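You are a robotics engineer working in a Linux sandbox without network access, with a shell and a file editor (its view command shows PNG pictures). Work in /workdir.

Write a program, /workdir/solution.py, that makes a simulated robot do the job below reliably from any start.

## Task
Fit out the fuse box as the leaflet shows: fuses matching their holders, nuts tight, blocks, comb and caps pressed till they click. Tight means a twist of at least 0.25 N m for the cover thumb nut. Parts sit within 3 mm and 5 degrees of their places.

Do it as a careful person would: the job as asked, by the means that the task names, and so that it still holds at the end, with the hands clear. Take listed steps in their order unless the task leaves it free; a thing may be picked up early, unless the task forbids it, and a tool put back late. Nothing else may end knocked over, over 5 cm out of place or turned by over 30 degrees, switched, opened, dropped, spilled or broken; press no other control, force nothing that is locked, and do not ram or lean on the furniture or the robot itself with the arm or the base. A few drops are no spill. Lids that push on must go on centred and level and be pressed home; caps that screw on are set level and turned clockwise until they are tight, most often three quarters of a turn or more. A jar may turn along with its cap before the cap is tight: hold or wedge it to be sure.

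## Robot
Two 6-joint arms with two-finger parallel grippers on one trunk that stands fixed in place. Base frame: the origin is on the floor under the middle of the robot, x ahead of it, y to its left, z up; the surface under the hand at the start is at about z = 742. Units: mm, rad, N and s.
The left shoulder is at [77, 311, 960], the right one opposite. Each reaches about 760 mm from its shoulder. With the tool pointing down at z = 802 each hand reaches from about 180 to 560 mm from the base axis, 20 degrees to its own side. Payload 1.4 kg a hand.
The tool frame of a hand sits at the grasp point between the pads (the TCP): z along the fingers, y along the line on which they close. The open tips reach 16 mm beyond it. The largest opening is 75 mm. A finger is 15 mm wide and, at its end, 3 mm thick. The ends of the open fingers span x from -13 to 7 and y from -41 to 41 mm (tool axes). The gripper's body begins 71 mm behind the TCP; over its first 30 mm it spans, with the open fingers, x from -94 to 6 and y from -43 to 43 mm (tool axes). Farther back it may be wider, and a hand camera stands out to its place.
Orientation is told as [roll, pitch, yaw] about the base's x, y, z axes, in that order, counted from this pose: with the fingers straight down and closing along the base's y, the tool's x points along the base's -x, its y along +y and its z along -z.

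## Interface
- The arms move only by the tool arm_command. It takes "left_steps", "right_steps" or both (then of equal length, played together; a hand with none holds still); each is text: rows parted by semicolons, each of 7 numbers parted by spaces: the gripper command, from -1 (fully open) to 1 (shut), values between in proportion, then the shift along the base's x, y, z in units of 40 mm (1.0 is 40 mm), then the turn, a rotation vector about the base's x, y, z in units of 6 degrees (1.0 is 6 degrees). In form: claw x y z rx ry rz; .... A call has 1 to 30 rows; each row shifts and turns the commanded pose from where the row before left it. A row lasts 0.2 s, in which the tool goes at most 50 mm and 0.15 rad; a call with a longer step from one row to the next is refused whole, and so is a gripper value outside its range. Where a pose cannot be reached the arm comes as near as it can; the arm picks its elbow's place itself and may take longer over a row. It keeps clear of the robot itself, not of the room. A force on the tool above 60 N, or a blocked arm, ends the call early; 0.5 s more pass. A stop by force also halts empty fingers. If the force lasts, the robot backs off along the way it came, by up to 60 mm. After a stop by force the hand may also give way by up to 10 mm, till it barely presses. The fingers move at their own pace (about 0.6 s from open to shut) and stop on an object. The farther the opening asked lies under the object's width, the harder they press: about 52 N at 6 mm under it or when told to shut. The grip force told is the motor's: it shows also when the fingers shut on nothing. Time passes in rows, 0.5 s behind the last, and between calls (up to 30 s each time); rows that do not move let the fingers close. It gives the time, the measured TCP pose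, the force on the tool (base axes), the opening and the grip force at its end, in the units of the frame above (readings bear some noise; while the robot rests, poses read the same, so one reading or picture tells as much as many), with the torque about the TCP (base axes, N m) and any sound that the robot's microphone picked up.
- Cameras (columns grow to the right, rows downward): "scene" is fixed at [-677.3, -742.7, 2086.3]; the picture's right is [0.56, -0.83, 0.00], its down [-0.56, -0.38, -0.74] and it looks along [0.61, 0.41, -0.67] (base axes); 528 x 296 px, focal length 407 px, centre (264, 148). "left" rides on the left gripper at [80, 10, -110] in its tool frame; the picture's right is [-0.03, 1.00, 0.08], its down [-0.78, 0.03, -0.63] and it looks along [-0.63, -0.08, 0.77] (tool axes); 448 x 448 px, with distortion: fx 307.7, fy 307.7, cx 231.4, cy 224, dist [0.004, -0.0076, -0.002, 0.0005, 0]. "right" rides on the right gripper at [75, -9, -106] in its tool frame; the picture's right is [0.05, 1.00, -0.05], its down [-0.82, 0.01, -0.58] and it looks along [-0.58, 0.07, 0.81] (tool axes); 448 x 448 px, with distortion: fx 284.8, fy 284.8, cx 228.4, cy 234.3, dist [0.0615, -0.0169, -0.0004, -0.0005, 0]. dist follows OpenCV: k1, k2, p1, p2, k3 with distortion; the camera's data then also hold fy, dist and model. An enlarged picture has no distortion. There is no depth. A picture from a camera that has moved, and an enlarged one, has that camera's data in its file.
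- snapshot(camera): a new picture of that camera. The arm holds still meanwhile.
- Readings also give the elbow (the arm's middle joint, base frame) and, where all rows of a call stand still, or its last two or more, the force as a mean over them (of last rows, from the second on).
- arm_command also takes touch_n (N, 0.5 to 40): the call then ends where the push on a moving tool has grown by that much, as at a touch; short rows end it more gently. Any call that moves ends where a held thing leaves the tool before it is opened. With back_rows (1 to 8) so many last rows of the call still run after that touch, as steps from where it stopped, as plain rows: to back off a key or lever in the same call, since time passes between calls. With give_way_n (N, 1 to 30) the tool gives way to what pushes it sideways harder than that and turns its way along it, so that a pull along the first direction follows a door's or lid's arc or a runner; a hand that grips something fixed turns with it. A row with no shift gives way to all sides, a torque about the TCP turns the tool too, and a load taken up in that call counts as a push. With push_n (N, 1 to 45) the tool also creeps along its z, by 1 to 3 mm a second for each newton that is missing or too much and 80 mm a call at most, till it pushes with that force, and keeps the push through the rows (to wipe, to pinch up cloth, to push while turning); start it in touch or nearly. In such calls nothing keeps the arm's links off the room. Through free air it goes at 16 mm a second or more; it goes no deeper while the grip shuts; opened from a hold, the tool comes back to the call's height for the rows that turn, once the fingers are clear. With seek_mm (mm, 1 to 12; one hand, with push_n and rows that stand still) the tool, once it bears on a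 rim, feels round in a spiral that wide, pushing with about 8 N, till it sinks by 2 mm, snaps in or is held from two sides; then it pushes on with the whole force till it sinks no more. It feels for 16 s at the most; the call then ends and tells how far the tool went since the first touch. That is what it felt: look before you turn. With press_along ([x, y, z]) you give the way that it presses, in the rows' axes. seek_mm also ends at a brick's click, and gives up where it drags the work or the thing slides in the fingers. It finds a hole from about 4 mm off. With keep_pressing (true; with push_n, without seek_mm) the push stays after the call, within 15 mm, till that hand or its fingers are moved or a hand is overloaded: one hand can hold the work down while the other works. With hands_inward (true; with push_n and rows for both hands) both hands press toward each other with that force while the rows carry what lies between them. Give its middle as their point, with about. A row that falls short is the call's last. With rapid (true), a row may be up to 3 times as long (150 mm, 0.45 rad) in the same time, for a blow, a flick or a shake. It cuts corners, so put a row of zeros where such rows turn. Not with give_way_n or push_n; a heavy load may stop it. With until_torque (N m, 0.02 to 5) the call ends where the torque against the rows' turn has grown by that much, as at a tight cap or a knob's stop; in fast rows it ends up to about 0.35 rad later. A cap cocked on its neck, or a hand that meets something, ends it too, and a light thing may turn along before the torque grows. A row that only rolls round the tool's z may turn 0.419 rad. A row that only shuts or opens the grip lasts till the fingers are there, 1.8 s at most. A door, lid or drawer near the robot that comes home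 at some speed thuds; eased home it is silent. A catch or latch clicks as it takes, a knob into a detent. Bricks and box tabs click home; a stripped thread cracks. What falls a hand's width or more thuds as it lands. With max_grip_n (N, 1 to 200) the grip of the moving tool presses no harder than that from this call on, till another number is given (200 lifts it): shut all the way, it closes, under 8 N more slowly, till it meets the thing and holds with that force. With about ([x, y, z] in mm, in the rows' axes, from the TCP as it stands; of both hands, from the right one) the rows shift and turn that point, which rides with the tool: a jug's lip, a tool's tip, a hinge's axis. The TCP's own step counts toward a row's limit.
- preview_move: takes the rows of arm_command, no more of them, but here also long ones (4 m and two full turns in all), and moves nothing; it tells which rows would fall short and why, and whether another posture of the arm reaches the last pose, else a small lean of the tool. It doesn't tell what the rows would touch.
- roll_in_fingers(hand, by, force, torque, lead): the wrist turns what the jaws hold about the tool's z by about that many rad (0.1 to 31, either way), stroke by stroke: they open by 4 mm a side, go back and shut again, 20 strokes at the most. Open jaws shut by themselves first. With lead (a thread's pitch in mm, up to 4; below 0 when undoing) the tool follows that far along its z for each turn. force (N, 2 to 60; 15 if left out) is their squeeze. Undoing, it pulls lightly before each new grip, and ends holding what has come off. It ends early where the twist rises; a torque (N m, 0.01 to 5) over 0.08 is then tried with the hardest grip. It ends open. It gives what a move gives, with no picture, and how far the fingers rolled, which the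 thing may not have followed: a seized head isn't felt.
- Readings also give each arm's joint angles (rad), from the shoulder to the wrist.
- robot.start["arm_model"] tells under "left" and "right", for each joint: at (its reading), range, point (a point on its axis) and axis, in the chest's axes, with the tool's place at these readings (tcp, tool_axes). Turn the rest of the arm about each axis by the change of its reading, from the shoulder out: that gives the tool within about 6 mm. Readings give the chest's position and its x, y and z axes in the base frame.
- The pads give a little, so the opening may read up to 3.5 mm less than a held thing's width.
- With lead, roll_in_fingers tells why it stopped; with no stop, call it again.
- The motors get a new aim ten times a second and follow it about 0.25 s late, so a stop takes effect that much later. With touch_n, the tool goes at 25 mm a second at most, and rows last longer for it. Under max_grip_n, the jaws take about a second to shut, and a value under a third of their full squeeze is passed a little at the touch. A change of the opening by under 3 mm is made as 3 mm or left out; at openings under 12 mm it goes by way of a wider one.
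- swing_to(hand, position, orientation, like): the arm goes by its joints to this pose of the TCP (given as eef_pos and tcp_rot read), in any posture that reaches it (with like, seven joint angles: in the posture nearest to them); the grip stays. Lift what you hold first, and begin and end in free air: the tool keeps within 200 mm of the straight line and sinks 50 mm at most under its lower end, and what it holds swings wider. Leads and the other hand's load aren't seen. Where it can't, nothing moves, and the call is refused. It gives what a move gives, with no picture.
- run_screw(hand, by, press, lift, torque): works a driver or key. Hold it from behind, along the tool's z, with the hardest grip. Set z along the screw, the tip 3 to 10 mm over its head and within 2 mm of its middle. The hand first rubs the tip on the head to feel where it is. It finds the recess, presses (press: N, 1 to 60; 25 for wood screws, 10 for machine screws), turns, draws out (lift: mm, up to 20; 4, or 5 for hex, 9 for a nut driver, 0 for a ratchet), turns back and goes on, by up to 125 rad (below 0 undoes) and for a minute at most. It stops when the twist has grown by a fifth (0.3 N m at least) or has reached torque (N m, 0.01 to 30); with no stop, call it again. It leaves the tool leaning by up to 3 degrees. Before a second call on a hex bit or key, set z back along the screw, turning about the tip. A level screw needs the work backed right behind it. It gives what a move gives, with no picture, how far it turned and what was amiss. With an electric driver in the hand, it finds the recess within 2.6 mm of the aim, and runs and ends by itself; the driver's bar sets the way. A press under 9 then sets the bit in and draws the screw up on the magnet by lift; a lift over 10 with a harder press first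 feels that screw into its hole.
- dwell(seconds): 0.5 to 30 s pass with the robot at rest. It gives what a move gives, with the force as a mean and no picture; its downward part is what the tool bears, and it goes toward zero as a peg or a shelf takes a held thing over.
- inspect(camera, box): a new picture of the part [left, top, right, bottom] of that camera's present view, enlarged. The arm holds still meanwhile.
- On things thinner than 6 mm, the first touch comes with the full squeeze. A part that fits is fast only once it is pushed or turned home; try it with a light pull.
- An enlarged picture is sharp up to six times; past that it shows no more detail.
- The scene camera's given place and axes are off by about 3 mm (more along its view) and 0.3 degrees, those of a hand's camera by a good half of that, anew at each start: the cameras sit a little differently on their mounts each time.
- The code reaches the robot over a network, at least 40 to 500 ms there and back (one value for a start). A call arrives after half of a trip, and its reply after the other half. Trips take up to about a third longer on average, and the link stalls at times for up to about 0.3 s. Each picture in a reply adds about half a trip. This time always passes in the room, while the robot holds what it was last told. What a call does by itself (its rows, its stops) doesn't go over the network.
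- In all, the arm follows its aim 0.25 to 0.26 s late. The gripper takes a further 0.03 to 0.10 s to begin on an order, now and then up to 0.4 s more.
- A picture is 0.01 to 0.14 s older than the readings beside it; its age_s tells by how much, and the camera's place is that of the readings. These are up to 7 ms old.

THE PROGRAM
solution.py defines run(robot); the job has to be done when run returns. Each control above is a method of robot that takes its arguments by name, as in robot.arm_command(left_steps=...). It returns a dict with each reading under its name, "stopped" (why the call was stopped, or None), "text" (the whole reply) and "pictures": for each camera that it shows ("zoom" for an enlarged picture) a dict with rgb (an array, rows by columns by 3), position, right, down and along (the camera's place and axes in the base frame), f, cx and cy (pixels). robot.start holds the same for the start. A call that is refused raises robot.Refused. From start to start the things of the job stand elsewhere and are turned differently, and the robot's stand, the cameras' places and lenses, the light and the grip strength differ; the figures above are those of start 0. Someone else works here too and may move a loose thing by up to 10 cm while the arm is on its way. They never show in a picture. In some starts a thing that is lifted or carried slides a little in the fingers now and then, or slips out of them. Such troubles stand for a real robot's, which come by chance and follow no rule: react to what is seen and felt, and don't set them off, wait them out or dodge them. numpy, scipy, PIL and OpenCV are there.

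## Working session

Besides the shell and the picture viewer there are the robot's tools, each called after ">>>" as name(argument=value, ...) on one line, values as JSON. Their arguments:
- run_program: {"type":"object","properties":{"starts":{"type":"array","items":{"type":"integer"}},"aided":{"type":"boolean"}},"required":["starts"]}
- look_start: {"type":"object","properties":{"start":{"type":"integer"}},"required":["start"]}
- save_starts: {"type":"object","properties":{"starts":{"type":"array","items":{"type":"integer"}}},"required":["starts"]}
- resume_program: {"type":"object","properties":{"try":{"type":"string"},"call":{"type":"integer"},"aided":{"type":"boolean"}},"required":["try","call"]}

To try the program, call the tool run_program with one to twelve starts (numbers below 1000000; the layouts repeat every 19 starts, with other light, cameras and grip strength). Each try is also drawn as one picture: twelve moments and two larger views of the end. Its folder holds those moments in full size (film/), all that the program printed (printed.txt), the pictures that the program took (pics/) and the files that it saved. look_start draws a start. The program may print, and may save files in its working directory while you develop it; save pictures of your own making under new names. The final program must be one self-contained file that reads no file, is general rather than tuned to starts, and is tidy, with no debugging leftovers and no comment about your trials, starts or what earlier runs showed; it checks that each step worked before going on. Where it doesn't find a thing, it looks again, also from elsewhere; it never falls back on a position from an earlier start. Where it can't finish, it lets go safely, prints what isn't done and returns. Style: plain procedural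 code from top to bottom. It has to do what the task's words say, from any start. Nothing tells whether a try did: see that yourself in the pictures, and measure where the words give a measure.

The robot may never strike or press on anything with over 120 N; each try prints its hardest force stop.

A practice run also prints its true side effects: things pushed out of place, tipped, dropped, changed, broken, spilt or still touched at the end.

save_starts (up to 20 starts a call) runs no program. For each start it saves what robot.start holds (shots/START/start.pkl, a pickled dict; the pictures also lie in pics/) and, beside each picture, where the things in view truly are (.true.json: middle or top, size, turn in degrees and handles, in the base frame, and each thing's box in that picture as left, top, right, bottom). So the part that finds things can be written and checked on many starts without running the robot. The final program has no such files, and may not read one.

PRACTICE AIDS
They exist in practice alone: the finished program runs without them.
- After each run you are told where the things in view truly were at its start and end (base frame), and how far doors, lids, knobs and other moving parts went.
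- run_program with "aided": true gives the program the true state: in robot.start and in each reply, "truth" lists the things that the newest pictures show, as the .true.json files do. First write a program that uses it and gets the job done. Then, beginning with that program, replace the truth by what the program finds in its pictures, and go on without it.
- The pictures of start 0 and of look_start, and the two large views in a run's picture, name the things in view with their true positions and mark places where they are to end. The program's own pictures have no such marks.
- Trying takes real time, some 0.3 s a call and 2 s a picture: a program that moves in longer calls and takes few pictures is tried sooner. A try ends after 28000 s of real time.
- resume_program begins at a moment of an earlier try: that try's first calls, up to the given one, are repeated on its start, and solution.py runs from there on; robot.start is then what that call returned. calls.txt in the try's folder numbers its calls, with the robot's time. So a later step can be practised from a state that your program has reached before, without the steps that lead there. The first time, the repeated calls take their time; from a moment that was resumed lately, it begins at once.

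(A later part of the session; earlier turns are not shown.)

```bash
cd /workdir && cat src/j_hands.py src/k_mount.py
```

```text
# ---------------------------------------------------------------------------
# Picking up, putting down, handing over and dragging
# ---------------------------------------------------------------------------
IN_HAND_SPREAD = (2, 3, 2, 2, 1, 2)


def way_up(world, arm, T, straight):
    """Poses from T up till the hand is clear. Past the straight part it tips outward, which keeps it within reach."""
    heights = np.array([0, straight, *np.arange(straight + 15, 140, 15)])
    tipping = np.cross(unit((T[:3, 3] - arm_base(arm.hand)) * (1, 1, 0)), EZ)
    poses = pose(rot(tipping, np.maximum(heights - straight, 0) / 450) @ T[:3, :3], T[:3, 3] + np.outer(heights, EZ))
    q, room = joints_for(arm, poses)
    free = clearance(arm, q, max(arm.gap, arm.opening), surroundings(world, arm.held), HAND_BALL, load=load_of(arm)) > 5
    last = np.append(free & (heights > 35), True).argmax()
    return poses[(np.arange(len(poses)) <= last) & ((room > 0.01) | (heights == 0))]


def come_over(world, arm, T, straight=12):
    """Bring the hand over the pose T. Returns the way down, which ends the straight part above it."""
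    park(world, other_arm(world, arm))
    way = way_up(world, arm, T, straight)[::-1]
    if len(way) < 2:
        raise Trouble(f"that is out of the {arm.hand} arm's reach")
    travel(world, arm, joints_for(arm, way[0])[0])
    settle(world, arm, way[0], 2)
    return way[:-1]


def withdraw(world, arm, straight=12):
    steer(world, arm, way_up(world, arm, tool_pose(arm), straight), 0.35)


def close_on(world, arm, thing, grip, width):
    set_opening(world, arm, 0, max_grip_n=25 if thing.kind == "fuse" else 200)
    log(thing, 'closed', arm.gap, width, difference(thing.T @ grip, tool_pose(arm)) / (DEG, DEG, DEG, 1, 1, 1))
    if not min(width - 4.5, 0.7 * width) < arm.gap < width + 2.5:
        raise Trouble(f"the fingers closed to {arm.gap:.1f} mm, not on the {name_of(thing)}")
    return nudged(grip, difference(thing.T @ grip, tool_pose(arm)) * (0, 1, 0, 1, 0, 1))


def let_go(world, arm, spare):
    arm.held = None
    set_opening(world, arm, arm.gap + 2 + spare)


def check_grip(world, arm):
    """See how the held thing sits in the fingers."""
    thing, solids = arm.held, solids_of(arm.held)
    look = [close_up(world, arm, apply(thing.T, corners_of(solids)))]
    fit = fit_edges(look, solids, thing.T, bodies_of(world, thing), IN_HAND_SPREAD, (6, 3, 1.5, 1), tool_pose(arm))
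    log(thing, 'in hand', fit.support, difference(arm.grasp, inverse(fit.T) @ tool_pose(arm)) / (DEG, DEG, DEG, 1, 1, 1), draw=(look, solids, fit.T))
    if fit.support > 0.5:
        arm.grasp, thing.T = inverse(fit.T) @ tool_pose(arm), fit.T


def pick_up(world, thing, leg):
    """Take the thing from the table. Returns False if a last look shows that it lies otherwise than planned."""
    arm, maps = leg.arm, surroundings(world)
    arm.opening = min(leg.width + 35, FULL_OPENING)
    way = come_over(world, arm, leg.start @ leg.grip)
    examine(world, arm, thing, leg.start)
    if thing.T is None or length(difference(leg.start, thing.T) * (60, 60, 60, 1, 1, 1)) > 8:
        return False
    T = thing.T @ leg.grip
    spare = max([7] + [s for s in (12, 20) if clearance(arm, joints_for(arm, T)[0], leg.width + s, maps, EASY) > 0])
    set_opening(world, arm, leg.width + spare)
    way = thing.T @ inverse(leg.start) @ way
    steer(world, arm, way)
    settle(world, arm, way[-1], 1.2)
    settle(world, arm, T, 0.8, 4)
    arm.rest = rests_of(world, thing)[0]
    arm.grasp, arm.held = close_on(world, arm, thing, leg.grip, leg.width), thing
    withdraw(world, arm)
    check_grip(world, arm)
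    return True


def put_down(world, arm, place):
    thing = arm.held
    come_over(world, arm, place @ arm.grasp)
    check_grip(world, arm)
    T = place @ arm.grasp
    steer(world, arm, way_up(world, arm, T, 12)[:0:-1])
    settle(world, arm, shift(5 * EZ) @ T, 1.2)
    steer(world, arm, [shift(-2 * EZ) @ T], 0.1)
    let_go(world, arm, 10)
    thing.T = laid_flat(world, thing, thing.T)
    withdraw(world, arm)
    set_opening(world, arm, arm.gap + 25)
    examine(world, arm, thing, thing.T)


def hand_over(world, giver, leg):
    thing, taker = giver.held, other_arm(world, giver)
    travel(world, giver, joints_for(giver, leg.start @ giver.grasp)[0])
    check_grip(world, giver)
    taker.opening = leg.width + 14
    travel(world, taker, joints_for(taker, thing.T @ leg.grip @ shift(-40 * EZ))[0])
    looks = [close_up(world, arm, apply(thing.T, corners_of(solids_of(thing)))) for arm in (taker, giver)]
    fit = fit_edges(looks, solids_of(thing), thing.T, [], [3] * 6, (6, 3, 2))
    log(thing, 'offered', fit.support, difference(thing.T, fit.T) / (DEG, DEG, DEG, 1, 1, 1), draw=(looks, solids_of(thing), fit.T))
    thing.T = fit_edges(looks[:1], solids_of(thing), fit.T, [], [0.7] * 6, (2, 1)).T
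    offset = inverse(tool_pose(giver)) @ thing.T
    giver.grasp = inverse(offset)
    for back, tolerance in ((18, 1.2), (0, 0.7)):
        settle(world, taker, thing.T @ leg.grip @ shift(-back * EZ), tolerance)
    taker.grasp = close_on(world, taker, thing, leg.grip, leg.width)
    taker.held, taker.rest = thing, np.eye(4)
    let_go(world, giver, 8)
    steer(world, giver, tool_pose(giver) @ shift(np.outer((-15, -30, -45), EZ)))
    park(world, giver)
    check_grip(world, taker)


def drag_path(world, thing, move, points, opening):
    """An arm, and a path on which its fingertips slide the thing; they go down as near to one of the points as they can."""
    step = 180 if opening else 15
    turns = np.array(list(itertools.product(range(0, 360, step), range(0, 66, 5), range(0, 360, step)))) * DEG
    frames = spin(EZ, math.atan2(move[1], move[0])) @ pose(Rotation.from_euler("ZYZ", turns).as_matrix() @ TOOL_DOWN)
    before, after, best = surroundings(world), surroundings(world, thing), (np.inf, None, None)
    for point, arm in itertools.product(points, world.arms):
        T = shift(point) @ frames @ shift(-14 * EZ)
        T = T[arm_joints(arm.hand, T)[1] > -0.05]
        if len(T):
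            rise = np.maximum(0.1 - headroom(before[TIGHT], apply(T, gripper_balls(opening)[0])), 0)
            T = shift(spaced(0 * move, move, 10)[:, None] + np.outer(rise, EZ)) @ T
            q, room = joints_for(arm, T)
            free = (clearance(arm, q[0], opening, before) > -1) & (clearance(arm, q, opening, after).min(0) > 0)
            costs = np.where(free, strain(room.min(0)) + 3 * T[0, :, 2, 2] + 0.3 * rise, np.inf)
            if costs.min() < best[0]:
                best = costs.min(), arm, T[:, costs.argmin()]
    return best[1:]


def drag(world, arm, path, opening, push):
    arm.opening = opening
    steer(world, arm, come_over(world, arm, path[0]))
    settle(world, arm, shift(4 * EZ) @ path[0], 1.2, 4)
    steer(world, arm, path, 0.1, push)
    goal, way = joints_for(arm, path[-1])[0], unit(path[-1, :3, 3] - path[0, :3, 3])
    for _ in range(3):
        log(None, 'dragged', (path[-1] - tool_pose(arm))[:3, 3], arm.force)
        if (path[-1] - tool_pose(arm))[:3, 3] @ way > 4:
            play(world, arm, [arm.command + goal - arm.q], 0.1)
    steer(world, arm, [shift(3 * EZ - 3 * way) @ tool_pose(arm)])
    withdraw(world, arm)


# ---------------------------------------------------------------------------
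# Seating a part, with the other hand's camera watching from the side
# ---------------------------------------------------------------------------
CLICKING = ("isolator", "holder", "comb", "cap")
# A part that sinks to within this height of its seat under a light push has found its way in
ENTERED = {"isolator": 11, "holder": 11, "comb": 7, "cover": 3, "nut": 10, "fuse": 12, "cap": 10}
STROKE_STEP = 7.5 * DEG


def assembly(world):
    """The box and all that is seated in it, as the solids of one body. The cover has play, so it counts for less."""
    return solids_of(world.box) + [solid(apply(t.seat, s.corners), s.paint, s.trust * (0.3 if t.kind == "cover" else 1))
                                   for t in world.things if t.seat is not None for s in solids_of(t)]


def note_box(world, T):
    world.box.T = laid_flat(world, world.box, T)
    for thing in world.things:
        if thing.seat is not None:
            thing.T = world.box.T @ thing.seat


def find_box(world):
    """See where the box stands, though it may have been moved by a hand's width."""
    box, arm, solids = world.box, nearest_arm(world, centre_of(world.box)), assembly(world)
    moves = np.array(list(itertools.product(range(-120, 121, 12), range(-120, 121, 12), [0], range(-35, 36, 7))))
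    poses, probes = box.T @ pose(rot(EZ, moves[:, 3] * DEG), moves[:, :3]), colour_probes("box", box.colour, box.size, 0)
    for direction in ((-0.6, 0, 1), (-0.6, SIDE[arm.hand], 1), (-1.5, 0, 1)):
        look_from(world, arm, [centre_of(box)], direction, 360, box)
        look = with_tints([picture(world, arm)])
        guesses = [box.T, *poses[np.argsort(-colour_scores(look[0], probes, poses)[0])[:8]]]
        fits = [fit_edges(look, solids, T, bodies_of(world, box), (0.1, 0.1, 5, 15, 15, 0.5), (12, 6, 3, 2)) for T in guesses]
        best = max(fits, key=lambda fit: fit.support)
        log(box, 'found', best.support, difference(box.T, best.T)[2:] / (DEG, 1, 1, 1), draw=(look, solids, best.T))
        if best.support > 0.5:
            return note_box(world, best.T)
    raise Trouble("not found: box")


def watch(world, arm, thing, seat):
    """Bring the other hand's camera to where it sees the part and its seat from another side than this hand's does."""
    observer = other_arm(world, arm)
    outline = outline_points(thing)
    outline = outline[outline[:, 2] < 12]
    points = np.concatenate([apply(T, outline[::len(outline) // 12]) for T in (thing.T, world.box.T @ seat)])
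    own = unit(true_camera(arm, arm.errors, arm.q)[:3, 3] - points.mean(0))

    def dislike(directions):
        return 1.5 * (unit(directions[:, :2]) @ unit(own[:2])) ** 2 + 4 * (directions[:, 2] - 0.55) ** 2

    observer.opening = FULL_OPENING
    travel(world, observer, viewpoint(world, observer, points, dislike, 300 if thing.kind == "cover" else 220, thing))


def measure(world, arms, thing, spread):
    """The box's pose and the part's as the first arm has them. Each camera takes its bearings from the box."""
    fixed, solids, points = assembly(world), solids_of(thing), corners_at(thing, thing.T)
    views, boxes = [], []
    for arm in arms:
        wide = close_up(world, arm, corners_at(world.box, world.box.T))
        views.append(close_up(world, arm, [*points, *(points - 15 * EZ)], 20 if thing.kind in ROUND else 15))
        boxes.append(fit_edges([wide, views[-1]], fixed, world.box.T, [(solids, thing.T)], (0.3, 0.3, 0.8, 3, 3, 1.5), (5, 2.5, 1.2)))
        views[-1].camera = boxes[0].T @ inverse(boxes[-1].T) @ wide.camera
        views[-1].hiding = [(fixed, boxes[0].T)]  # dev
    part = fit_edges(views, solids, thing.T, [(fixed, boxes[0].T)], spread, (5, 2.5, 1.2, 0.8), tool_pose(arms[0]))
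    log(thing, 'measure', *[b.support for b in boxes], *[difference(world.box.T, b.T)[2:] / (DEG, 1, 1, 1) for b in boxes], part.support, difference(thing.T, part.T) / (DEG, DEG, DEG, 1, 1, 1), draw=(views, solids, part.T))
    if max(box.support for box in boxes) < 0.35:
        raise Trouble("the box is not where it was")
    note_box(world, max(boxes, key=lambda box: box.support * box.seen).T)
    return boxes[0].T, part


def line_up(world, arms, seat, height, tolerance, rounds):
    """Bring the held part this high over its seat, as seen. Returns the tool's pose with the part on the seat."""
    arm, thing = arms[0], arms[0].held
    for _ in range(rounds):
        box, part = measure(world, arms, thing, IN_HAND_SPREAD)
        arm.grasp = inverse(part.T) @ tool_pose(arm)
        T = box @ seat @ arm.grasp
        off = apply(part.T, corners_of(solids_of(thing))) - apply(box @ seat, corners_of(solids_of(thing)) + height * EZ)
        log(thing, 'off', difference(box @ seat, part.T) / (DEG, DEG, DEG, 1, 1, 1), world.settled[-1])
        if length(off * (1, 1, 0.3))[corners_of(solids_of(thing))[:, 2] < 12].max() < tolerance:
            break
        settle(world, arm, shift(height * box[:3, 2]) @ T, 0.7 * tolerance, 10, inverse(arm.grasp)[:3, 3])
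    return T


def height_over(arm, T):
    return apply(tool_pose(arm), PAD_Z * EZ)[2] - apply(T, PAD_Z * EZ)[2]


def bear_down(world, arm, T, force):
    steer(world, arm, [T], 0.2, force, still=2)


def lower(world, arm, T):
    """Lower the hand towards T till it bears lightly on something. Returns the height that is left."""
    for height in spaced(height_over(arm, T), 0, 5)[1:]:
        steer(world, arm, [shift(height * EZ) @ T], 0.06)
        if height_over(arm, T) > height + 2.5:
            bear_down(world, arm, shift(height * EZ) @ T, 3)
            if height_over(arm, T) > height + 2.5:
                break
    log(arm.held, 'lowered', (apply(tool_pose(arm), PAD_Z * EZ) - apply(T, PAD_Z * EZ)) @ world.box.T[:3, :3], arm.force)
    return height_over(arm, T)


def press(world, arm):
    """Push harder and harder till something clicks."""
    T = tool_pose(arm)
    for force in range(9, 52, 7):
        if not world.clicks:
            bear_down(world, arm, T, force)
            log(None, 'press', force, (tool_pose(arm)[:3, 3] - T[:3, 3]) @ world.box.T[:3, :3], arm.force, arm.gap)
    bear_down(world, arm, T, 2)


def press_with_fingertips(world, thing):
    spots = [(0, y, 0) for y in ((-15, 15) if thing.kind in BLOCKS else (0,))]
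    arm, path = drag_path(world, thing, 1e-3 * EX, apply(thing.T, spots), 0)
    if arm is None:
        raise Trouble(f"no finger can press the {name_of(thing)}")
    arm.opening = 0
    steer(world, arm, come_over(world, arm, path[0]))
    settle(world, arm, shift(2 * EZ) @ path[0], 0.8)
    bear_down(world, arm, path[0], 2)
    press(world, arm)
    withdraw(world, arm)
    set_opening(world, arm, FULL_OPENING)
    return arm


def longest_stroke(world, arm, nut):
    """The longest run of poses, clockwise and in the nut's frame, in which this arm can hold the nut."""
    grips = grips_of("nut", nut.size)
    poses = spin(EZ, -STROKE_STEP * np.arange(100)) @ grips.T[(grips.cost == 0) & (grips.T[:, 2, 2] < -0.7), None]
    q, room = joints_for(arm, nut.T @ poses)
    free = (room > 0.1) & (clearance(arm, q, grips.width[0] + 10, surroundings(world, nut)) > 0)
    runs = ndimage.find_objects(ndimage.label(free, np.outer((0, 1, 0), (1, 1, 1)))[0])
    return max((poses[run][0] for run in runs), key=lambda stroke: -stroke[:, 2, 2].sum(), default=[])


def tighten(world, nut, seat):
    """Run a nut down its stud with a grip that slips once it is down, then pull it tight with the hardest grip."""
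    nut.T = world.box.T @ seat
    arm, stroke = max(((arm, longest_stroke(world, arm, nut)) for arm in world.arms), key=lambda option: len(option[1]))
    if len(stroke) < 6:
        raise Trouble("no hand has room to turn the nut")
    log(nut, 'stroke', arm.hand, len(stroke) * STROKE_STEP / DEG, math.acos(-stroke[0, 2, 2]) / DEG)
    arm.opening, twists = 40, [0] * 10
    come_over(world, arm, nut.T @ stroke[0], 20)
    path = measure(world, [arm], nut, [1] * 6)[0] @ seat @ stroke
    settle(world, arm, shift(20 * EZ) @ path[0], 1.2)
    for turns in np.arange(0, 12, len(stroke) * STROKE_STEP / (2 * math.pi)):
        snug = turns > 8.5 or max(twists[-6:]) > 0.17
        settle(world, arm, path[0], 1.5, 3)
        set_opening(world, arm, 0, max_grip_n=200 if snug else 25)
        if arm.gap < 20:
            raise Trouble("the nut is not on its stud")
        for part in np.array_split(path, len(path) if snug else 3):
            steer(world, arm, part, 1, 3, still=2)
            twists.append(arm.torque[2])
            tight = snug and (twists[-1] > 0.46 or np.mean(twists[-10:]) > 0.24)
            if tight:
                break
        log(nut, 'twists', turns, 100 * np.array(twists[-(len(path) if snug else 3):]))
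        steer(world, arm, [shift(EZ) @ tool_pose(arm)])
        let_go(world, arm, 10)
        if tight:
            withdraw(world, arm)
            return arm
        steer(world, arm, path[::-1], 1)
    raise Trouble("the nut does not get tight")


def mount(world, arm, seat):
    thing, both = arm.held, [arm, other_arm(world, arm)]
    height = STRAIGHT[thing.kind] * world.size
    beside = shift({"holder": 4 * EX}.get(thing.kind, 0 * EX)) @ seat
    way = come_over(world, arm, world.box.T @ beside @ arm.grasp, height)
    box, part = measure(world, both[:1], thing, IN_HAND_SPREAD)
    arm.grasp = inverse(part.T) @ tool_pose(arm)
    steer(world, arm, way_up(world, arm, box @ beside @ arm.grasp, height + 4)[:0:-1])
    watch(world, arm, thing, seat)
    world.clicks = 0
    for _ in range(5):
        T = line_up(world, both, seat, height, 0.65 if thing.kind in ROUND else 1.1, 3)
        if lower(world, arm, T) < ENTERED[thing.kind] * world.size:
            break
        line_up(world, both, seat, height, 1000, 1)  # dev
        steer(world, arm, [shift(height * EZ) @ T])
    else:
        raise Trouble(f"the {name_of(thing)} does not go in")
    if thing.kind in CLICKING:
        press(world, arm)
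    let_go(world, arm, 4 if thing.kind == "comb" else 7)
    thing.T = world.box.T @ seat @ shift(5 * (thing.kind == "nut") * EZ)
    withdraw(world, arm)
    secure(world, arm, thing, seat)


def check_seat(world, arm, thing, seat, most_height):
    """See with both cameras that a part stands square on its seat, and no higher over it than this."""
    watch(world, arm, thing, seat)
    box, part = measure(world, [arm, other_arm(world, arm)], thing, [3] * 6)
    off = difference(box @ seat, part.T)
    log(thing, 'SEATED?', world.clicks, part.support, off / (DEG, DEG, DEG, 1, 1, 1))
    thing.T = part.T if part.support > 0.35 else None
    if thing.T is None or length(off[3:5]) > 2.7 or off[5] > most_height or part.T[:3, 2] @ box[:3, 2] < math.cos(5 * DEG):
        raise Trouble(f"the {name_of(thing)} is not on its seat")


def secure(world, arm, thing, seat):
    """Make sure that a part which was let go on its seat is there and fast."""
    if thing.kind == "nut" or thing.kind in CLICKING and not world.clicks:
        check_seat(world, arm, thing, seat, ENTERED[thing.kind])
        arm = tighten(world, thing, seat) if thing.kind == "nut" else press_with_fingertips(world, thing)
    check_seat(world, arm, thing, seat, 2.5)
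    if thing.kind in CLICKING and not world.clicks:
        raise Trouble(f"the {name_of(thing)} did not click")
    thing.seat = seat
    note_box(world, world.box.T)
```

```bash
cd /workdir && cat src/l_job.py src/h_survey.py
```

```text
# ---------------------------------------------------------------------------
# The job
# ---------------------------------------------------------------------------
WORK_X = 490


def steps_of(world):
    """The parts in the leaflet's order, each with its seat."""
    def parts(kind):
        return sorted((t for t in world.things if t.kind == kind), key=lambda t: (*world.box.colour, None).index(t.colour))

    slots = (1, 2, 3, 4)
    places = {"isolator": (0,), "holder": slots, "comb": (0,), "cover": (0,), "nut": (-1, 1), "fuse": slots, "cap": slots}
    return [(thing, seat_of(world, thing, place)) for kind in places for thing, place in zip(parts(kind), places[kind])]


def loose_parts(world):
    """The parts that lie about, the nearest first."""
    return sorted((t for t, _ in steps_of(world) if t.seat is None and t.T is not None), key=lambda t: t.T[0, 3])


def next_leg(world, thing, seat):
    grips = grips_of(thing.kind, thing.size)
    if pick_costs(world, thing, grips)[1].min() == np.inf:
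        return leg_aside(world, thing, slanted_grips(world, thing))
    return leg_aside(world, thing, grips) if seat is None else leg_to_seat(world, thing, seat)


def draw_nearer(world, thing):
    """Slide a part that no grip reaches to where one does, or at least towards there."""
    maps, grips, outline = surroundings(world, thing), grips_of(thing.kind, thing.size), apply(thing.T, outline_points(thing))
    moves = np.concatenate([rot(EZ, np.arange(0, 360, 15) * DEG) @ (far * EX) for far in range(30, 181, 30)])
    moves = moves[headroom(maps[EASY], outline + 3 * EZ + np.linspace(moves / 12, moves, 12)[:, :, None]).min(0) > 0]
    picks = grip_costs(world, thing, shift([0 * EX, *moves]) @ thing.T, grips, maps)[1:].min((1, 2))
    reach = np.min([length(centre_of(thing) + moves - arm_base(hand)) for hand in HANDS], 0)
    for move in moves[np.argsort(np.minimum(picks, 5) + reach / 30 + length(moves) / 50)[:12]]:
        depth = ((centre_of(thing) - outline) @ unit(move)).max()
        points = [(*(centre_of(thing) - back * unit(move))[:2], world.table_z + 4) for back in spaced(0, depth + 10, 5)]
        arm, path = drag_path(world, thing, move, points, 0)
        if arm:
            log(thing, 'DRAG', move, arm.hand, path[0, :3, 2], apply(path[0], 14 * EZ) - centre_of(thing))
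            drag(world, arm, path, 0, 3)
            thing.T = shift(move) @ thing.T
            return look_again(world, thing)
    raise Trouble(f"no hand reaches the {name_of(thing)}")


def look_again(world, thing):
    near, thing.T = centre_of(thing), None
    search(world, near)


def free_up(world, thing):
    """Take away a part that is in the hand's way, or else slide the thing itself."""
    others = {t.number: t for t in loose_parts(world) if t is not thing}
    leg = next_leg(Record(**{**vars(world), "things": [t for t in world.things if t.number not in others]}), thing, None)
    q = joints_for(leg.arm, leg.start @ leg.grip)[0]
    for other in others.values() if leg.cost < np.inf else ():
        if clearance(leg.arm, q, leg.width + 7, height_maps(0, [(solids_of(other), other.T)])) < 0:
            if next_leg(world, other, None).cost < np.inf:
                return deliver(world, other, None)
    draw_nearer(world, thing)


def deliver(world, thing, seat):
    """Bring a part to its seat or, without one, to a handy place."""
    for _ in range(15):
        checkpoint(world)  # dev
        if thing.T is None:
            search(world, thing.last_seen)
        thing.last_seen = centre_of(thing)
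        leg = next_leg(world, thing, seat)
        log(thing, 'LEG', leg.arm.hand, leg.cost, 'table' if leg.end is not None else 'hand' if leg.taken else 'seat', math.acos(min(1, -(leg.start @ leg.grip)[2, 2])) / DEG, leg.width, thing.last_seen[:2])
        if leg.cost == np.inf:
            free_up(world, thing)
        elif not pick_up(world, thing, leg):
            continue
        elif leg.end is None:
            if leg.taken:
                hand_over(world, leg.arm, leg.taken)
            return mount(world, other_arm(world, leg.arm) if leg.taken else leg.arm, leg.seat)
        else:
            put_down(world, leg.arm, leg.end)
            if seat is None:
                return
    raise Trouble(f"the {name_of(thing)} could not be brought to its seat")


def slide_box(world, goal):
    """Draw the box nearer by its front wall, or push it back by its board, till it stands level with the goal."""
    box = world.box
    for _ in range(4):
        way = apply(inverse(box.T), goal)[1]
        if abs(way) < 15:
            return
        points = apply(box.T, box.size * (spaced((0, -51, 28), (0, -33, 28), 4) if way < 0 else np.array([(0, -98, 7)])))
        arm, path = drag_path(world, box, (way + 4 * np.sign(way)) * box.T[:3, 1], points, FULL_OPENING)
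        log(box, 'SLIDE', way, arm and (arm.hand, path[0, :3, 2]))
        if arm is None:
            break
        drag(world, arm, path, FULL_OPENING, 0)
        note_box(world, box.T @ shift(way * EY))
        find_box(world)
    raise Trouble("the box could not be slid to its place")


def make_room(world, home):
    """Draw the box to where the hands reach all its seats, and fetch the parts that it will bar once it is built up."""
    pull = max(home[0, 3] - WORK_X, 0) / home[0, 1]
    half = world.size * np.array([125, 90]) + 12
    world.reserved = [([cuboid(half[0], (-half[1] - pull, half[1]), (0, 100), "black")], home)]
    lane = height_maps(0, world.reserved)[TIGHT]
    for thing in loose_parts(world):
        if pull > 15 and headroom(lane, apply(thing.T, outline_points(thing))) < 0 and apply(inverse(home), centre_of(thing))[1] < 0:
            deliver(world, thing, None)
    slide_box(world, apply(home, -pull * EY))
    built = [(solids_of(thing), world.box.T @ seat) for thing, seat in steps_of(world)]
    for thing in loose_parts(world):
        if pick_costs(world, thing, grips_of(thing.kind, thing.size), built)[1].min() == np.inf:
            deliver(world, thing, None)


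def fit_part(world, thing, seat):
    if thing.T is not None and length(difference(world.box.T @ seat, thing.T)[3:]) < 12:
        arm = nearest_arm(world, centre_of(thing))
        look_from(world, arm, corners_at(thing, thing.T), (-0.6, SIDE[arm.hand], 1), 220, thing)
        with suppress(Trouble):
            return secure(world, arm, thing, seat)
    deliver(world, thing, seat)


def clear_hand(world, arm):
    """Bring a hand up and back from wherever it was stopped, and put down what it still holds."""
    take_in(world, world.robot.dwell(seconds=1))
    if arm.held and arm.gap < 2.5:
        arm.held.T, arm.held = None, None
    steer(world, arm, [tool_pose(arm)])
    if not arm.held:
        let_go(world, arm, 6)
    withdraw(world, arm, 30)
    if arm.held:
        grips, maps = grip_table([(arm.grasp, arm.gap, 0)]), surroundings(world, arm.held, world.reserved)
        rests = [arm.rest, *resting_poses(arm.held.kind, solids_of(arm.held))]
        places, puts = stations(world, arm.held, rests, grips, maps, HANDY_PLACES)
        put_down(world, arm, places[puts[:, HANDS.index(arm.hand), 0].argmin()])


def clear_hands(world):
    for step, arm in itertools.product((clear_hand, park), sorted(world.arms, key=lambda arm: bool(arm.held))):
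        with suppress(Trouble, world.robot.Refused):
            step(world, arm)


def persist(world, step, *arguments):
    """Try a step till it works; after trouble the hands come clear and look at the box anew."""
    for _ in range(5):
        try:
            return step(world, *arguments)
        except (Trouble, world.robot.Refused) as trouble:
            log_trouble(trouble)
            print("Trying again:", trouble)
            clear_hands(world)
            find_box(world)
    step(world, *arguments)


def do_job(world):
    home = world.home = getattr(world, "home", world.box.T)
    if not any(t.seat is not None for t in world.things):
        persist(world, make_room, home)
    for thing, seat in steps_of(world):
        if thing.seat is None:
            persist(world, fit_part, thing, seat)
    checkpoint(world)  # dev
    if length(world.box.T[:3, 3] - home[:3, 3]) > 30:
        persist(world, slide_box, home[:3, 3])
    clear_hands(world)


# ---------------------------------------------------------------------------
# Looking the table over
# ---------------------------------------------------------------------------
# Where each hand looks, on its own side, and with how much roll (degrees)
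SURVEY_SPOTS = ((270, 630, -30), (500, 630, -60), (720, 600, -30), (740, 390, 0), (740, 190, -20), (740, 0, 40),
                (580, -20, 90), (580, 200, 30), (580, 420, -20), (420, 500, -40), (420, 300, 10), (420, 100, 50),
                (270, 0, -30), (270, 220, 0), (270, 440, 30))
# From which sides each hand looks at the box to learn its errors: direction, distance and roll
BOX_TOUR = (((-1, 0.2, 0.5), 260, 0), ((-0.4, 1, 0.7), 220, -70), ((-0.4, 0, 1), 220, 80), ((-0.6, 0.3, 1), 220, 0))


def shoulder_side(arm, spot):
    """The direction from which an arm sees a spot with ease."""
    return unit(arm_base(arm.hand) - np.multiply(spot, (1, 1, 0)))


def nearest_arm(world, spot):
    return world.arms[int(spot[1] < 0)]


def overview(world, arm, spot, direction, roll):
    look_from(world, arm, [spot], direction, 360, roll=roll)
    return [picture(world, arm, box) for box in ((0, 0, 448, 448), (0, 0, 256, 256), (192, 0, 448, 256))]


def with_tints(views):
    for view in views:
        view.tints = tint_map(view)
    return views


def balance_white(arm, views):
    pixels = np.concatenate([v.image[::4, ::4].reshape(-1, 3) for v in views if v.arm is arm])
    pixels = pixels[pixels.max(1) < 245]
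    pixels = pixels[pixels.min(1) >= np.percentile(pixels.min(1), 92)]
    arm.gains = 1 / np.median(pixels / pixels.mean(1, keepdims=True), 0).astype(np.float32)


def read_label(world, thing, views):
    """A block looks the same from both ends but for its print. Turn its pose round if that shows at the wrong end."""
    patch = thing.size * np.array(list(itertools.product(range(-6, 7), range(-19, -9), [NOSE_Z])))
    for view in views:
        eye, ends = view.camera[:3, 3], [apply(T, patch) for T in (thing.T, thing.T @ HALF_TURN)]
        hiding = bodies_of(world) + [(solids, view.camera @ T) for solids, T in view.riders]
        shown = np.all([in_sight(eye, points, hiding).reshape(13, -1) for points in ends], (0, 2))
        at = project(view, apply(inverse(view.camera), ends)).astype(np.float32)
        if shown.sum() > 4 and 0 < at.min() < at.max() < len(view.image) and unit(eye - ends[0][0]) @ thing.T[:3, 2] > 0.2:
            lines = cv2.remap(view.image, at[..., 0], at[..., 1], cv2.INTER_LINEAR).reshape(2, 13, -1, 3)[:, shown]
            printed, plain = np.median(length(lines.std(2)), 1) + 1
            log(thing, 'label', printed, plain, shown.mean())
            if max(printed, plain) > 2 * min(printed, plain):
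                thing.T, thing.ends_known = thing.T if printed > plain else thing.T @ HALF_TURN, True


def read_pins(world, comb, views):
    """One of the comb's pins stands apart from the others. Turn its pose over if they fit better that way."""
    as_found, turned_over = (fit_edges(views, solids_of(comb)[2:], T, [(solids_of(comb)[:2], T)], [0.1] * 6, (1,)).support
                             for T in (comb.T, comb.T @ HALF_TURN))
    log(comb, 'pins', as_found, turned_over)
    if turned_over > as_found:
        comb.T = comb.T @ HALF_TURN
    comb.ends_known = abs(turned_over - as_found) > 0.2


def read_strips(box, views):
    """The coloured strips on the box's floor tell which way round it stands and where each holder goes."""
    points = box.size * np.array([[(a + t * (b - a), y, FLOOR_Z) for t in (0.2, 0.5, 0.8) for y in (-51, 51)]
                                  for a, b in zip(SLOT_EDGES[1:], SLOT_EDGES[2:])])
    readings = []
    for T in (box.T, box.T @ HALF_TURN):
        tints = np.concatenate([tints_at(view, apply(inverse(view.camera) @ T, points)) for view in views], 1)
        readings += [(sum((row == TINTS.index(colour)).sum() for row, colour in zip(tints, order)), order, T)
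                     for order in itertools.permutations(COLOURS)]
    _, box.colour, box.T = max(readings, key=lambda reading: reading[0])
    log(box, box.colour, sorted(int(r[0]) for r in readings)[-3:])


def examine(world, arm, thing, T):
    """Have a close look at a place where the thing may lie, and note it down if it does."""
    look, flat = [close_up(world, arm, corners_at(thing, T))], on_table(world, thing, T)
    spread = (0.2, 0.2, 5, 5, 5, 1) if flat else (3, 3, 3, 3, 3, 1.5)
    fit = fit_edges(look, solids_of(thing), T, bodies_of(world, thing), spread, (6, 3, 1.5, 1))
    log(thing, 'examine', fit.support, centre_of(thing, T), centre_of(thing, fit.T) - centre_of(thing, T), draw=(look, solids_of(thing), fit.T))
    thing.T = None if fit.support < 0.55 else laid_flat(world, thing, fit.T) if flat else fit.T
    if thing.T is not None and not thing.ends_known:
        if thing.kind in BLOCKS:
            read_label(world, thing, look)
        elif thing.kind == "comb":
            read_pins(world, thing, look)
    return look


def confirm(world, thing, T):
    centre = centre_of(thing, T)
    arm = nearest_arm(world, centre)
    direction = shoulder_side(arm, centre) + 0.9 * T[:3, 2] * (thing.kind in BLOCKS) + EZ * (thing.kind == "comb")
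    look_from(world, arm, apply(T, corners_of(solids_of(thing))), direction, 260, thing)
    return examine(world, arm, thing, T)


def find_in(world, views, thorough):
    """Find the missing things in these views, the larger ones first. Returns the close looks that it took."""
    looks = []
    for (kind, _), alike in itertools.groupby([t for t in world.things if t.T is None], lambda t: (t.kind, t.colour)):
        missing, tries = list(alike), 3
        missing[0].ends_known = False
        for guess in candidates(world, views, missing[0], kind in ROUND and not thorough):
            centre = centre_of(missing[0], guess.T)
            if kind == "rack":
                missing[0].T = guess.T
                log(missing[0], guess.colour, guess.support, centre)
            elif all(length(centre - centre_of(t)) > 15 for t in world.things if t.T is not None):
                with suppress(Trouble):
                    looks.append(confirm(world, missing[0], guess.T))
                tries -= missing[0].T is None
            missing = [t for t in missing if t.T is None]
            if not missing or not tries:
                break
    return looks


def search(world, near):
    """Look for the missing things: first round the given place, then all over the table."""
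    places = [(x, y * side) for x, y, _ in SURVEY_SPOTS for side in (-1, 1)]
    ring = [near[:2] + step for step in np.array([(0, 0), (0, 110), (0, -110), (-110, 0), (110, 0)])]
    views = []
    for k, place in enumerate(ring + sorted(places, key=lambda p: length(p - near[:2]))):
        if all(t.T is not None for t in world.things):
            return
        spot = np.append(np.clip(place, (270, -650), (760, 650)), world.table_z)
        views = views[-3:] + with_tints(overview(world, nearest_arm(world, spot), spot, EZ, (-1) ** k))
        find_in(world, views, False)
        find_in(world, views, True)
    if any(t.T is None for t in world.things):
        raise Trouble("not found: " + ", ".join(name_of(t) for t in world.things if t.T is None))


def recalibrate(world, looks):
    things = [t for t in world.things if t.T is not None and t.kind not in ("leaflet", "rack")]
    for _ in range(2):
        e = calibrate(world, [s for thing in things for s in further_sightings(world, looks, thing)])
        update_cameras(looks)
        log(None, 'calibrated', len(e), np.percentile(e, [50, 90]), 1000 * world.size, world.table_z)


def survey(world):
    """Find everything on the table, and learn on the way how the arms' readings err."""
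    box, looks = world.box, []
    for arm, (x, y, roll) in itertools.product(world.arms, SURVEY_SPOTS):
        spot = (x, y * SIDE[arm.hand], world.table_z)
        looks.append(overview(world, arm, spot, shoulder_side(arm, spot), roll * SIDE[arm.hand] * DEG))
    views = list(itertools.chain(*looks))
    for arm in world.arms:
        balance_white(arm, views)
    with_tints(views)
    large = [t for t in world.things if t.kind in BLOCKS + ("box", "cover")]
    calibrate(world, [s for thing in large for s in first_sightings(world, looks, thing)])
    update_cameras(looks)
    box.T = fit_along_rail(views[::3], box, box.T, bodies_of(world, box), (0.01, 0.01, 2, 5, 5, 0.01)).T
    recalibrate(world, looks)
    for thing in large[1:]:
        thing.T = None
    world.leaflet.T = leaflet_search([without(view, bodies_of(world)) for view in views[::3]], world.table_z)
    looks += find_in(world, views, False)
    search(world, np.array([680, 0]))
    world.unexplored = []
    read_strips(box, views)
    corners = corners_of(solids_of(box)[1:])
    for arm, ((x, y, z), distance, roll) in itertools.product(world.arms[::-1], BOX_TOUR):
        look_from(world, arm, apply(box.T, corners), (x, y * SIDE[arm.hand], z), distance, box, roll * SIDE[arm.hand] * DEG)
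        looks.append([close_up(world, arm, apply(box.T, corners[side * corners[:, 0] > 0])) for side in (-1, 1)])
    recalibrate(world, looks)
    return looks
```

```bash
cd /workdir && cat src/b_shapes.py src/c_fit.py
```

```text
# ---------------------------------------------------------------------------
# Shapes: each kind of thing is a list of convex solids, in mm at size 1
# ---------------------------------------------------------------------------
PAINT = {
    "white": (225, 225, 220), "grey": (95, 100, 110), "black": (35, 35, 38), "steel": (170, 170, 175),
    "blue": (35, 75, 180), "red": (195, 35, 40), "green": (45, 140, 60), "yellow": (235, 195, 45),
    "orange": (215, 85, 35), "copper": (215, 130, 75), "board": (185, 135, 100), "pine": (240, 205, 160),
    "table": (100, 85, 75), "paper": (220, 220, 220), "gloss": (75, 78, 85),
}


def solid(corners, paint, trust=1.0):
    """A convex solid: its planes, and its edges with the two planes that meet in each."""
    corners = np.asarray(corners, float)
    hull = ConvexHull(corners)
    first, plane_of = np.unique(hull.equations.round(4) + 0.0, axis=0, return_index=True, return_inverse=True)[1:]
    planes, edges = hull.equations[first], []
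    for i, neighbours in enumerate(hull.neighbors):
        for j in neighbours:
            if plane_of[i] < plane_of[j]:
                ends = corners[np.intersect1d(hull.simplices[i], hull.simplices[j])]
                edges.append([ends[0], ends[1], planes[plane_of[i], :3], planes[plane_of[j], :3]])
    middle = (corners.min(0) + corners.max(0)) / 2
    return Record(corners=corners, planes=planes, edges=np.array(edges), paint=paint, trust=trust,
                  middle=middle, radius=np.linalg.norm(corners - middle, axis=1).max())


def cuboid(x, y, z, paint, trust=1.0, bevel=0.0):
    """A box. A range given as one number runs from its negative to it."""
    spans = np.array([(-v, v) if np.isscalar(v) else sorted(v) for v in (x, y, z)], float)
    insets = [bevel * (1 - axis) for axis in np.eye(3)] if bevel else [np.zeros(3)]
    corners = [c for inset in insets for c in itertools.product(*(spans + np.outer(inset, (1, -1))))]
    return solid(corners, paint, trust)


def turned(x, y, profile, paint, trust=1.0, sides=15):
    """A solid of revolution about z through (x, y), from its (radius, height) pairs."""
    angles = np.arange(sides) * 2 * math.pi / sides
    swell = 1 + (math.pi / sides) ** 2 / 4
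    return solid([(x + swell * r * math.cos(a), y + swell * r * math.sin(a), z) for r, z in profile for a in angles],
                 paint, trust)


def rod(x, y, radius, z, paint, trust=1.0, sides=11):
    return turned(x, y, [(radius, z[0]), (radius, z[1])], paint, trust, sides)


def mark(x, y, z, paint, trust=1.0):
    return cuboid(x, y, (z - 0.1, z + 0.05), paint, trust)


COLOURS = ("blue", "red", "green", "yellow")
BLOCKS, ROUND = ("isolator", "holder"), ("fuse", "cap", "nut")
SHOULDER_Z, NOSE_Z, NOSE_Y, TERMINAL_Y = 29.8, 54.0, 22.0, 37.0
FLOOR_Z, RAIL_Z, RIM_Z, STUD_X, STUD_Z = 22.8, 30.0, 44.4, 85.0, 89.3
COVER_Z = 30.75
SLOT_EDGES = np.array([-62.5, -26.1, -4.0, 18.1, 40.2, 62.3])
COMB_PINS = (-48.0, -19.2, 2.9, 24.9, 47.0)


def block_shape(half, paint, top):
    return [cuboid(half, 45, (5.8, SHOULDER_Z), "white"), cuboid(half, NOSE_Y, (SHOULDER_Z, top), paint),
            cuboid(half, (18.2, 45), (0, 5.8), "white", 0.3, 1.1), cuboid(half, (-18.2, -45), (0, 5.8), "white", 0.3, 1.1)]


def box_shape(strips):
    solids = [cuboid(125, 90, (0, 19.6), "board", 0.2, 1.5), cuboid(102, 62, (19.6, FLOOR_Z), "white", 0.5),
              cuboid(68, 17.4, (FLOOR_Z, RAIL_Z), "grey")]
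    solids += [mark((x - 6, x + 6), 2.5, RAIL_Z, "black") for x in range(-50, 51, 20)]
    for s in (-1, 1):
        solids += [cuboid((99 * s, 102 * s), 62, (FLOOR_Z, RIM_Z), "white"),
                   cuboid(99, (59 * s, 62 * s), (FLOOR_Z, RIM_Z), "white"),
                   cuboid((62.6 * s, 68.7 * s), 17.1, (29, 41.8), "grey", 0.5, 1),
                   rod(STUD_X * s, 0, 6, (FLOOR_Z, 72), "white", 0.5), rod(STUD_X * s, 0, 2.4, (72, STUD_Z), "steel", 0.5)]
        solids += [mark((a + 0.8, b - 0.8), (47.7 * s, 56.4 * s), FLOOR_Z, paint)
                   for a, b, paint in zip(SLOT_EDGES, SLOT_EDGES[1:], strips)]
    return solids


def cover_shape():
    plate = (COVER_Z - 3, COVER_Z)
    solids = [cuboid(36.8, (-53.3, -38.4), (COVER_Z - 1, 45.4), "grey", 0.5, 1), mark(35, (-51.9, -39.7), 45.4, "white", 0.5)]
    for s in (-1, 1):
        solids += [cuboid(102, (22.9 * s, 62 * s), plate, "white"), cuboid((62.85 * s, 102 * s), 22.9, plate, "white"),
                   cuboid((99 * s, 102 * s), 62, (0, plate[0]), "white", 0.5),
                   cuboid(99, (59 * s, 62 * s), (0, plate[0]), "white", 0.5),
                   mark((STUD_X * s - 3.25, STUD_X * s + 3.25), 3.25, COVER_Z, "black")]
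    return solids


@functools.lru_cache(None)
def shape(kind, colour=None, size=1.0):
    """The solids of a kind of thing, with the origin in the middle of its underside."""
    if kind == "leaflet":
        return [solid([(x, y, z) for x, z in ((0, 0), (126, 270), (170, 0)) for y in (-215, 215)], "paper")]
    if size != 1:
        return [solid(s.corners * size, s.paint, s.trust) for s in shape(kind, colour)]
    if kind == "box":
        return box_shape(("grey",) + colour if colour else ())
    if kind == "cover":
        return cover_shape()
    if kind == "rack":
        return [cuboid(100, 45, (0, 20), "pine")]
    if kind == "isolator":
        return block_shape(17.8, "grey", 53.5) + [cuboid(13, 4.2, (52.5, 63), "black", 0.1, 1)]
    if kind == "holder":
        return block_shape(10.8, colour, NOSE_Z) + [rod(0, 0, 5.65, (NOSE_Z - 0.1, NOSE_Z + 0.05), "black")]
    if kind == "comb":
        return ([cuboid(54.5, 5, (8.6, 14.5), "orange"), cuboid(12, 4.8, (13.5, 26), "orange", 1, 1)]
                + [turned(x, 0, [(1.2, 0), (2, 3), (2, 8.6)], "copper", 0.5, 7) for x in COMB_PINS])
    if kind == "fuse":
        return [rod(0, 0, 5, (0, 9), "table", 0), rod(0, 0, 4.8, (9, 29), colour, 1, 15),
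                rod(0, 0, 5, (29, 37.2), "table", 0, 15), turned(0, 0, [(5, 37.2), (4.2, 38)], "steel")]
    if kind == "cap":
        return [turned(0, 0, [(9.4, 0), (9.4, 17.6), (8, 20), (1, 21)], "black")]
    return [turned(0, 0, [(11.9, 3.6), (12.3, 4), (12.3, 13.6), (11.9, 14)], "black", 0.7),
            rod(0, 0, 11.8, (6, 14.05), "gloss", 0.7, 15), rod(0, 0, 6.9, (0, 3.6), "black", 0.3),
            rod(0, 0, 2.8, (-0.05, 14.1), "black", 2)]


def corners_of(solids):
    return np.concatenate([s.corners for s in solids])


def middle_of(solids):
    corners = corners_of(solids)
    return (corners.min(0) + corners.max(0)) / 2


def resting_poses(kind, solids):
    """The ways a thing can lie on a level top at height 0, with its middle over the origin; upright comes first."""
    turns = {"holder": [(EY, 90), (EY, 180), (EX, 90)], "isolator": [(EY, 90), (EX, 90)], "fuse": [(EY, 90)],
             "cap": [(EY, 90), (EY, 180)], "nut": [(EY, 90), (EY, 180)],
             "comb": [(EX, 90), (EX, -90), (EX, 180)]}.get(kind, [])
    poses = [spin(axis, angle * DEG) @ shift(-middle_of(solids)) for axis, angle in [(EZ, 0)] * (kind != "comb") + turns]
    return [shift(-apply(T, corners_of(solids))[:, 2].min() * EZ) @ T for T in poses]


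@functools.lru_cache(None)
def gripper_shape(gap):
    """What the gripper hides from its own camera, with a margin."""
    solids = [cuboid((-94, 8), 65, (-100, -60), "black", 0)]
    for s in (-1, 1):
        cuts = [[(x, s * (gap / 2 + y), z) for x in (back, 9) for y in (-2, thick)]
                for z, back, thick in ((19, -8, 5), (-12, -37, 11), (-45, -80, 25), (-70, -92, 25))]
        solids += [solid(cuts[0] + cuts[1], "black", 0), solid(cuts[1] + cuts[2] + cuts[3], "black", 0)]
    return solids


# ---------------------------------------------------------------------------
# Fitting shapes to pictures
# ---------------------------------------------------------------------------
def project(view, points):
    """Pixels of points that are given in the camera's frame."""
    return points[..., :2] / np.maximum(points[..., 2:], 1.0) * view.f + view.centre


def rays_of(view, pixels):
    flat = (np.asarray(pixels, float) - view.centre) / view.f
    return np.concatenate([flat, np.ones_like(flat[..., :1])], -1)


def cast(rays, bodies):
    """For each ray of the camera: the depth, body, paint and normal of the first solid that it meets.

    A body is its solids and their pose in the camera's frame."""
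    count = len(rays)
    depth, owner = np.full(count, np.inf), np.full(count, -1)
    paint, normal = np.tile(np.array(PAINT["table"], float), (count, 1)), np.zeros((count, 3))
    directions = unit(rays)
    for index, (solids, T) in enumerate(bodies):
        eye, local = inverse(T)[:3, 3], rays @ T[:3, :3]
        middles = apply(T, [s.middle for s in solids])
        least = (middles ** 2).sum(1) - np.array([s.radius for s in solids]) ** 2
        near = middles @ directions.T > np.where(least > 0, np.sqrt(np.abs(least)), -np.inf)[:, None]
        for s, mask in zip(solids, near):
            picked = np.flatnonzero(mask)
            height = s.planes[:, :3] @ eye + s.planes[:, 3]
            front = height > 0
            if not len(picked) or not front.any():
                continue
            nearness = (s.planes[:, :3] / -np.where(height == 0, -1e-9, height)[:, None]) @ local[picked].T
            enter = nearness[front].min(0)
            hit = (enter > nearness[~front].max(0)) & (enter > 1 / depth[picked])
            picked = picked[hit]
            depth[picked], owner[picked], paint[picked] = 1 / enter[hit], index, PAINT[s.paint]
            normal[picked] = s.planes[front][nearness[front][:, hit].argmin(0), :3] @ T[:3, :3].T
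    return depth, owner, paint, normal


def shaded(view, paint, normal):
    """Rough colours under light from above."""
    upward = np.where(normal.any(1), normal @ view.camera[2, :3], 1.0)
    return paint * (0.62 + 0.38 * np.clip(upward, -0.3, 1))[:, None]


def edge_samples(view, solids, T, others, spacing=5.0):
    """Points on those edges of a body that should show in the picture, with the change of colour across them."""
    edges = np.concatenate([s.edges for s in solids])
    trust = np.concatenate([np.full(len(s.edges), s.trust) for s in solids])
    to_eye = unit(inverse(T)[:3, 3] - edges[:, 0])
    facing = np.einsum("ijk,ik->ij", edges[:, 2:], to_eye) > 0
    sharp = (edges[:, 2] * edges[:, 3]).sum(1) < 0.5
    ends = apply(T, edges[:, :2])
    shows = (trust > 0) & facing.any(1) & (sharp | ~facing.all(1)) & (ends[..., 2] > 15).all(1)
    pixels = project(view, ends)
    lengths = np.linalg.norm(pixels[:, 1] - pixels[:, 0], axis=1)
    counts = np.where(shows, np.minimum(lengths / spacing + 0.7, 400), 0).astype(int)
    line = np.repeat(np.arange(len(edges)), counts)
    share = (np.arange(len(line)) - np.repeat(np.cumsum(counts) - counts, counts) + 0.5) / counts[line]
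    points = edges[line, 0] + share[:, None] * (edges[line, 1] - edges[line, 0])
    seen = apply(T, points)
    at = project(view, seen)
    inside = ((at > 3) & (at < np.array(view.image.shape[1::-1]) - 4)).all(1)
    line, share, points, seen, at = line[inside], share[inside], points[inside], seen[inside], at[inside]
    across = unit(pixels[line, 1] - pixels[line, 0])[:, ::-1] * (1, -1)
    sides = np.concatenate([at + k * across for k in (-1.2, 1.2, -5, 5)])
    depth, owner, paint, normal = cast(rays_of(view, sides), [(solids, T)] + others)
    colour = shaded(view, paint, normal).reshape(4, -1, 3)
    depth, owner, normal = depth.reshape(4, -1), owner.reshape(4, -1), normal.reshape(4, -1, 3)
    before = (seen[:, 2] - depth) / (1 + 4 * seen[:, 2] / view.f)
    hidden = (before[:2] > 1).any(0) | ((before > 3) & (owner > 0)).any(0)
    change = colour[1] - colour[0]
    crease = ((normal[0] * normal[1]).sum(1) < 0.5) & (np.abs(before[:2]) < 1).any(0)
    keep = ~hidden & (owner[:2] == 0).any(0) & (crease | (np.abs(change).max(1) > 25))
    return Record(points=points[keep], at=at[keep], across=across[keep], change=change[keep],
                  line=line[keep], share=share[keep], trust=trust[line[keep]])


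def edge_strength(gradient, change):
    """How well colour gradients agree with the expected changes; weak expectations take either sign."""
    size = np.linalg.norm(gradient, axis=-1)
    along = np.maximum((gradient * unit(change)).sum(-1), 0)
    return np.where(np.abs(change).max(-1) > 45, along * along / np.maximum(size, 1e-6), 0.7 * size)


def edge_matches(view, samples, reach):
    """Search across each edge sample, up to reach pixels, for the edge in the picture."""
    steps = np.arange(-reach - 2, reach + 3, dtype=float)
    grid = (samples.at[:, None] + steps[:, None] * samples.across[:, None]).astype(np.float32)
    profile = cv2.remap(view.image, grid[..., 0], grid[..., 1], cv2.INTER_LINEAR, borderMode=cv2.BORDER_REPLICATE)
    pooled, count = profile.astype(np.float32), np.ones(len(profile))
    for k in (1, 2):
        same = samples.line[k:] == samples.line[:-k]
        pooled[k:] += profile[:-k] * same[:, None, None]
        pooled[:-k] += profile[k:] * same[:, None, None]
        count[k:] += same
        count[:-k] += same
    pooled /= count[:, None, None]
    strength = edge_strength(pooled[:, 2:] - pooled[:, :-2], samples.change[:, None])
    peak = (strength[:, 1:-1] >= strength[:, :-2]) & (strength[:, 1:-1] > strength[:, 2:])
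    contrast = strength[:, 1:-1] / (pooled[:, 2:-2].mean(2) + 25)
    best = (peak * np.sqrt(contrast) * np.exp(-0.7 * (steps[2:-2] / reach) ** 2)).argmax(1)
    rows = np.arange(len(best))
    a, b, c = (strength[rows, best + k] for k in range(3))
    offset = steps[best + 2] + np.clip(0.5 * (a - c) / np.minimum(a - 2 * b + c, -1e-6), -0.5, 0.5)
    samples.quality = peak[rows, best] * np.clip((contrast[rows, best] - 0.05) / 0.2, 0, 1)
    samples.found = (samples.at * samples.across).sum(1) + offset
    return samples


def edge_equations(view, samples, T):
    """Pixel errors of matched edges, and their slopes for a turn and a shift of the body in its own frame."""
    seen = apply(T, samples.points)
    errors = (project(view, seen) * samples.across).sum(1) - samples.found
    outward = -(seen[:, :2] * samples.across).sum(1, keepdims=True) / seen[:, 2:]
    slope = (np.concatenate([samples.across, outward], 1) * view.f / seen[:, 2:]) @ T[:3, :3]
    return errors, np.concatenate([np.cross(samples.points, slope), slope], 1)


def best_shift(view, samples, reach):
    """The shift in the picture that lays the edge samples best onto its edges, and how well (0 to 1)."""
    stride = max(1, round(reach / 12))
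    image = cv2.GaussianBlur(view.image.astype(np.float32), (0, 0), 0.5 + 0.7 * stride)
    slopes = [cv2.Sobel(image, -1, dx, 1 - dx, ksize=1) / (image.mean(2, keepdims=True) + 25) for dx in (1, 0)]
    steps = np.arange(-(reach // stride), reach // stride + 1) * stride
    shifts = np.stack(np.meshgrid(steps, steps), -1).reshape(-1, 2).astype(int)
    some = np.linspace(0, len(samples.at) - 1, min(120, len(samples.at))).astype(int)
    at = np.clip(samples.at[some].round().astype(int) + shifts[:, None], 0, np.array(image.shape[1::-1]) - 1)
    gradient = sum(slopes[k][at[..., 1], at[..., 0]] * samples.across[some, k, None] for k in (0, 1))
    strength = edge_strength(gradient, samples.change[some]) * (0.5 + 0.7 * stride)
    scores = (strength / (strength + 0.2)).mean(1)
    best = (scores * (1 - 0.1 * (shifts ** 2).sum(1) / reach ** 2)).argmax()
    return shifts[best], scores[best]


def fit_edges(views, solids, T, others, spread, reaches, frame=np.eye(4)):
    """Lay a body's edges onto those in the views, searching within these reaches (mm) in turn.

    Spread is how far the pose T may be off: in degrees about the frame's axes, and in mm along them."""
    axes = np.kron(np.diag([1 / DEG, 1]), frame[:3, :3].T @ T[:3, :3])
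    start, prior = T, axes.T @ np.diag(np.array(spread, float) ** -2) @ axes
    for reach in reaches:
        matches = []
        for view in views:
            to_camera = inverse(view.camera)
            hiding = [(s, to_camera @ P) for s, P in others] + view.riders
            samples = edge_samples(view, solids, to_camera @ T, hiding)
            if len(samples.at) > 5:
                samples.scale = view.f / apply(to_camera @ T, samples.points)[:, 2].mean()
                samples.reach = int(np.clip(reach * samples.scale, 2, 30))
                matches.append((view, edge_matches(view, samples, samples.reach)))
        if not matches:
            return Record(T=start, information=prior, support=0.0, seen=0.0)
        for narrowing in (1, 2, 4, 4):
            information, gradient, agreeing = prior.copy(), prior @ difference(start, T), 0.0
            for view, samples in matches:
                errors, slopes = edge_equations(view, samples, inverse(view.camera) @ T)
                weights = samples.quality * samples.trust
                agreeing += weights @ np.exp(-0.5 * (errors / (0.8 + 0.25 * samples.scale)) ** 2)
                doubt = (0.5 + (0.15 * samples.scale) ** 2) * (1 + 0.6 * samples.scale)
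                weights = weights / doubt / (1 + (errors * narrowing / samples.reach) ** 2)
                information += slopes.T @ (slopes * weights[:, None])
                gradient += slopes.T @ (weights * errors)
            T = nudged(T, -np.linalg.solve(information, gradient))
    return Record(T=T, information=information, support=agreeing / sum(s.trust.sum() for _, s in matches),
                  seen=sum(5 * len(s.at) / s.scale for _, s in matches))
```

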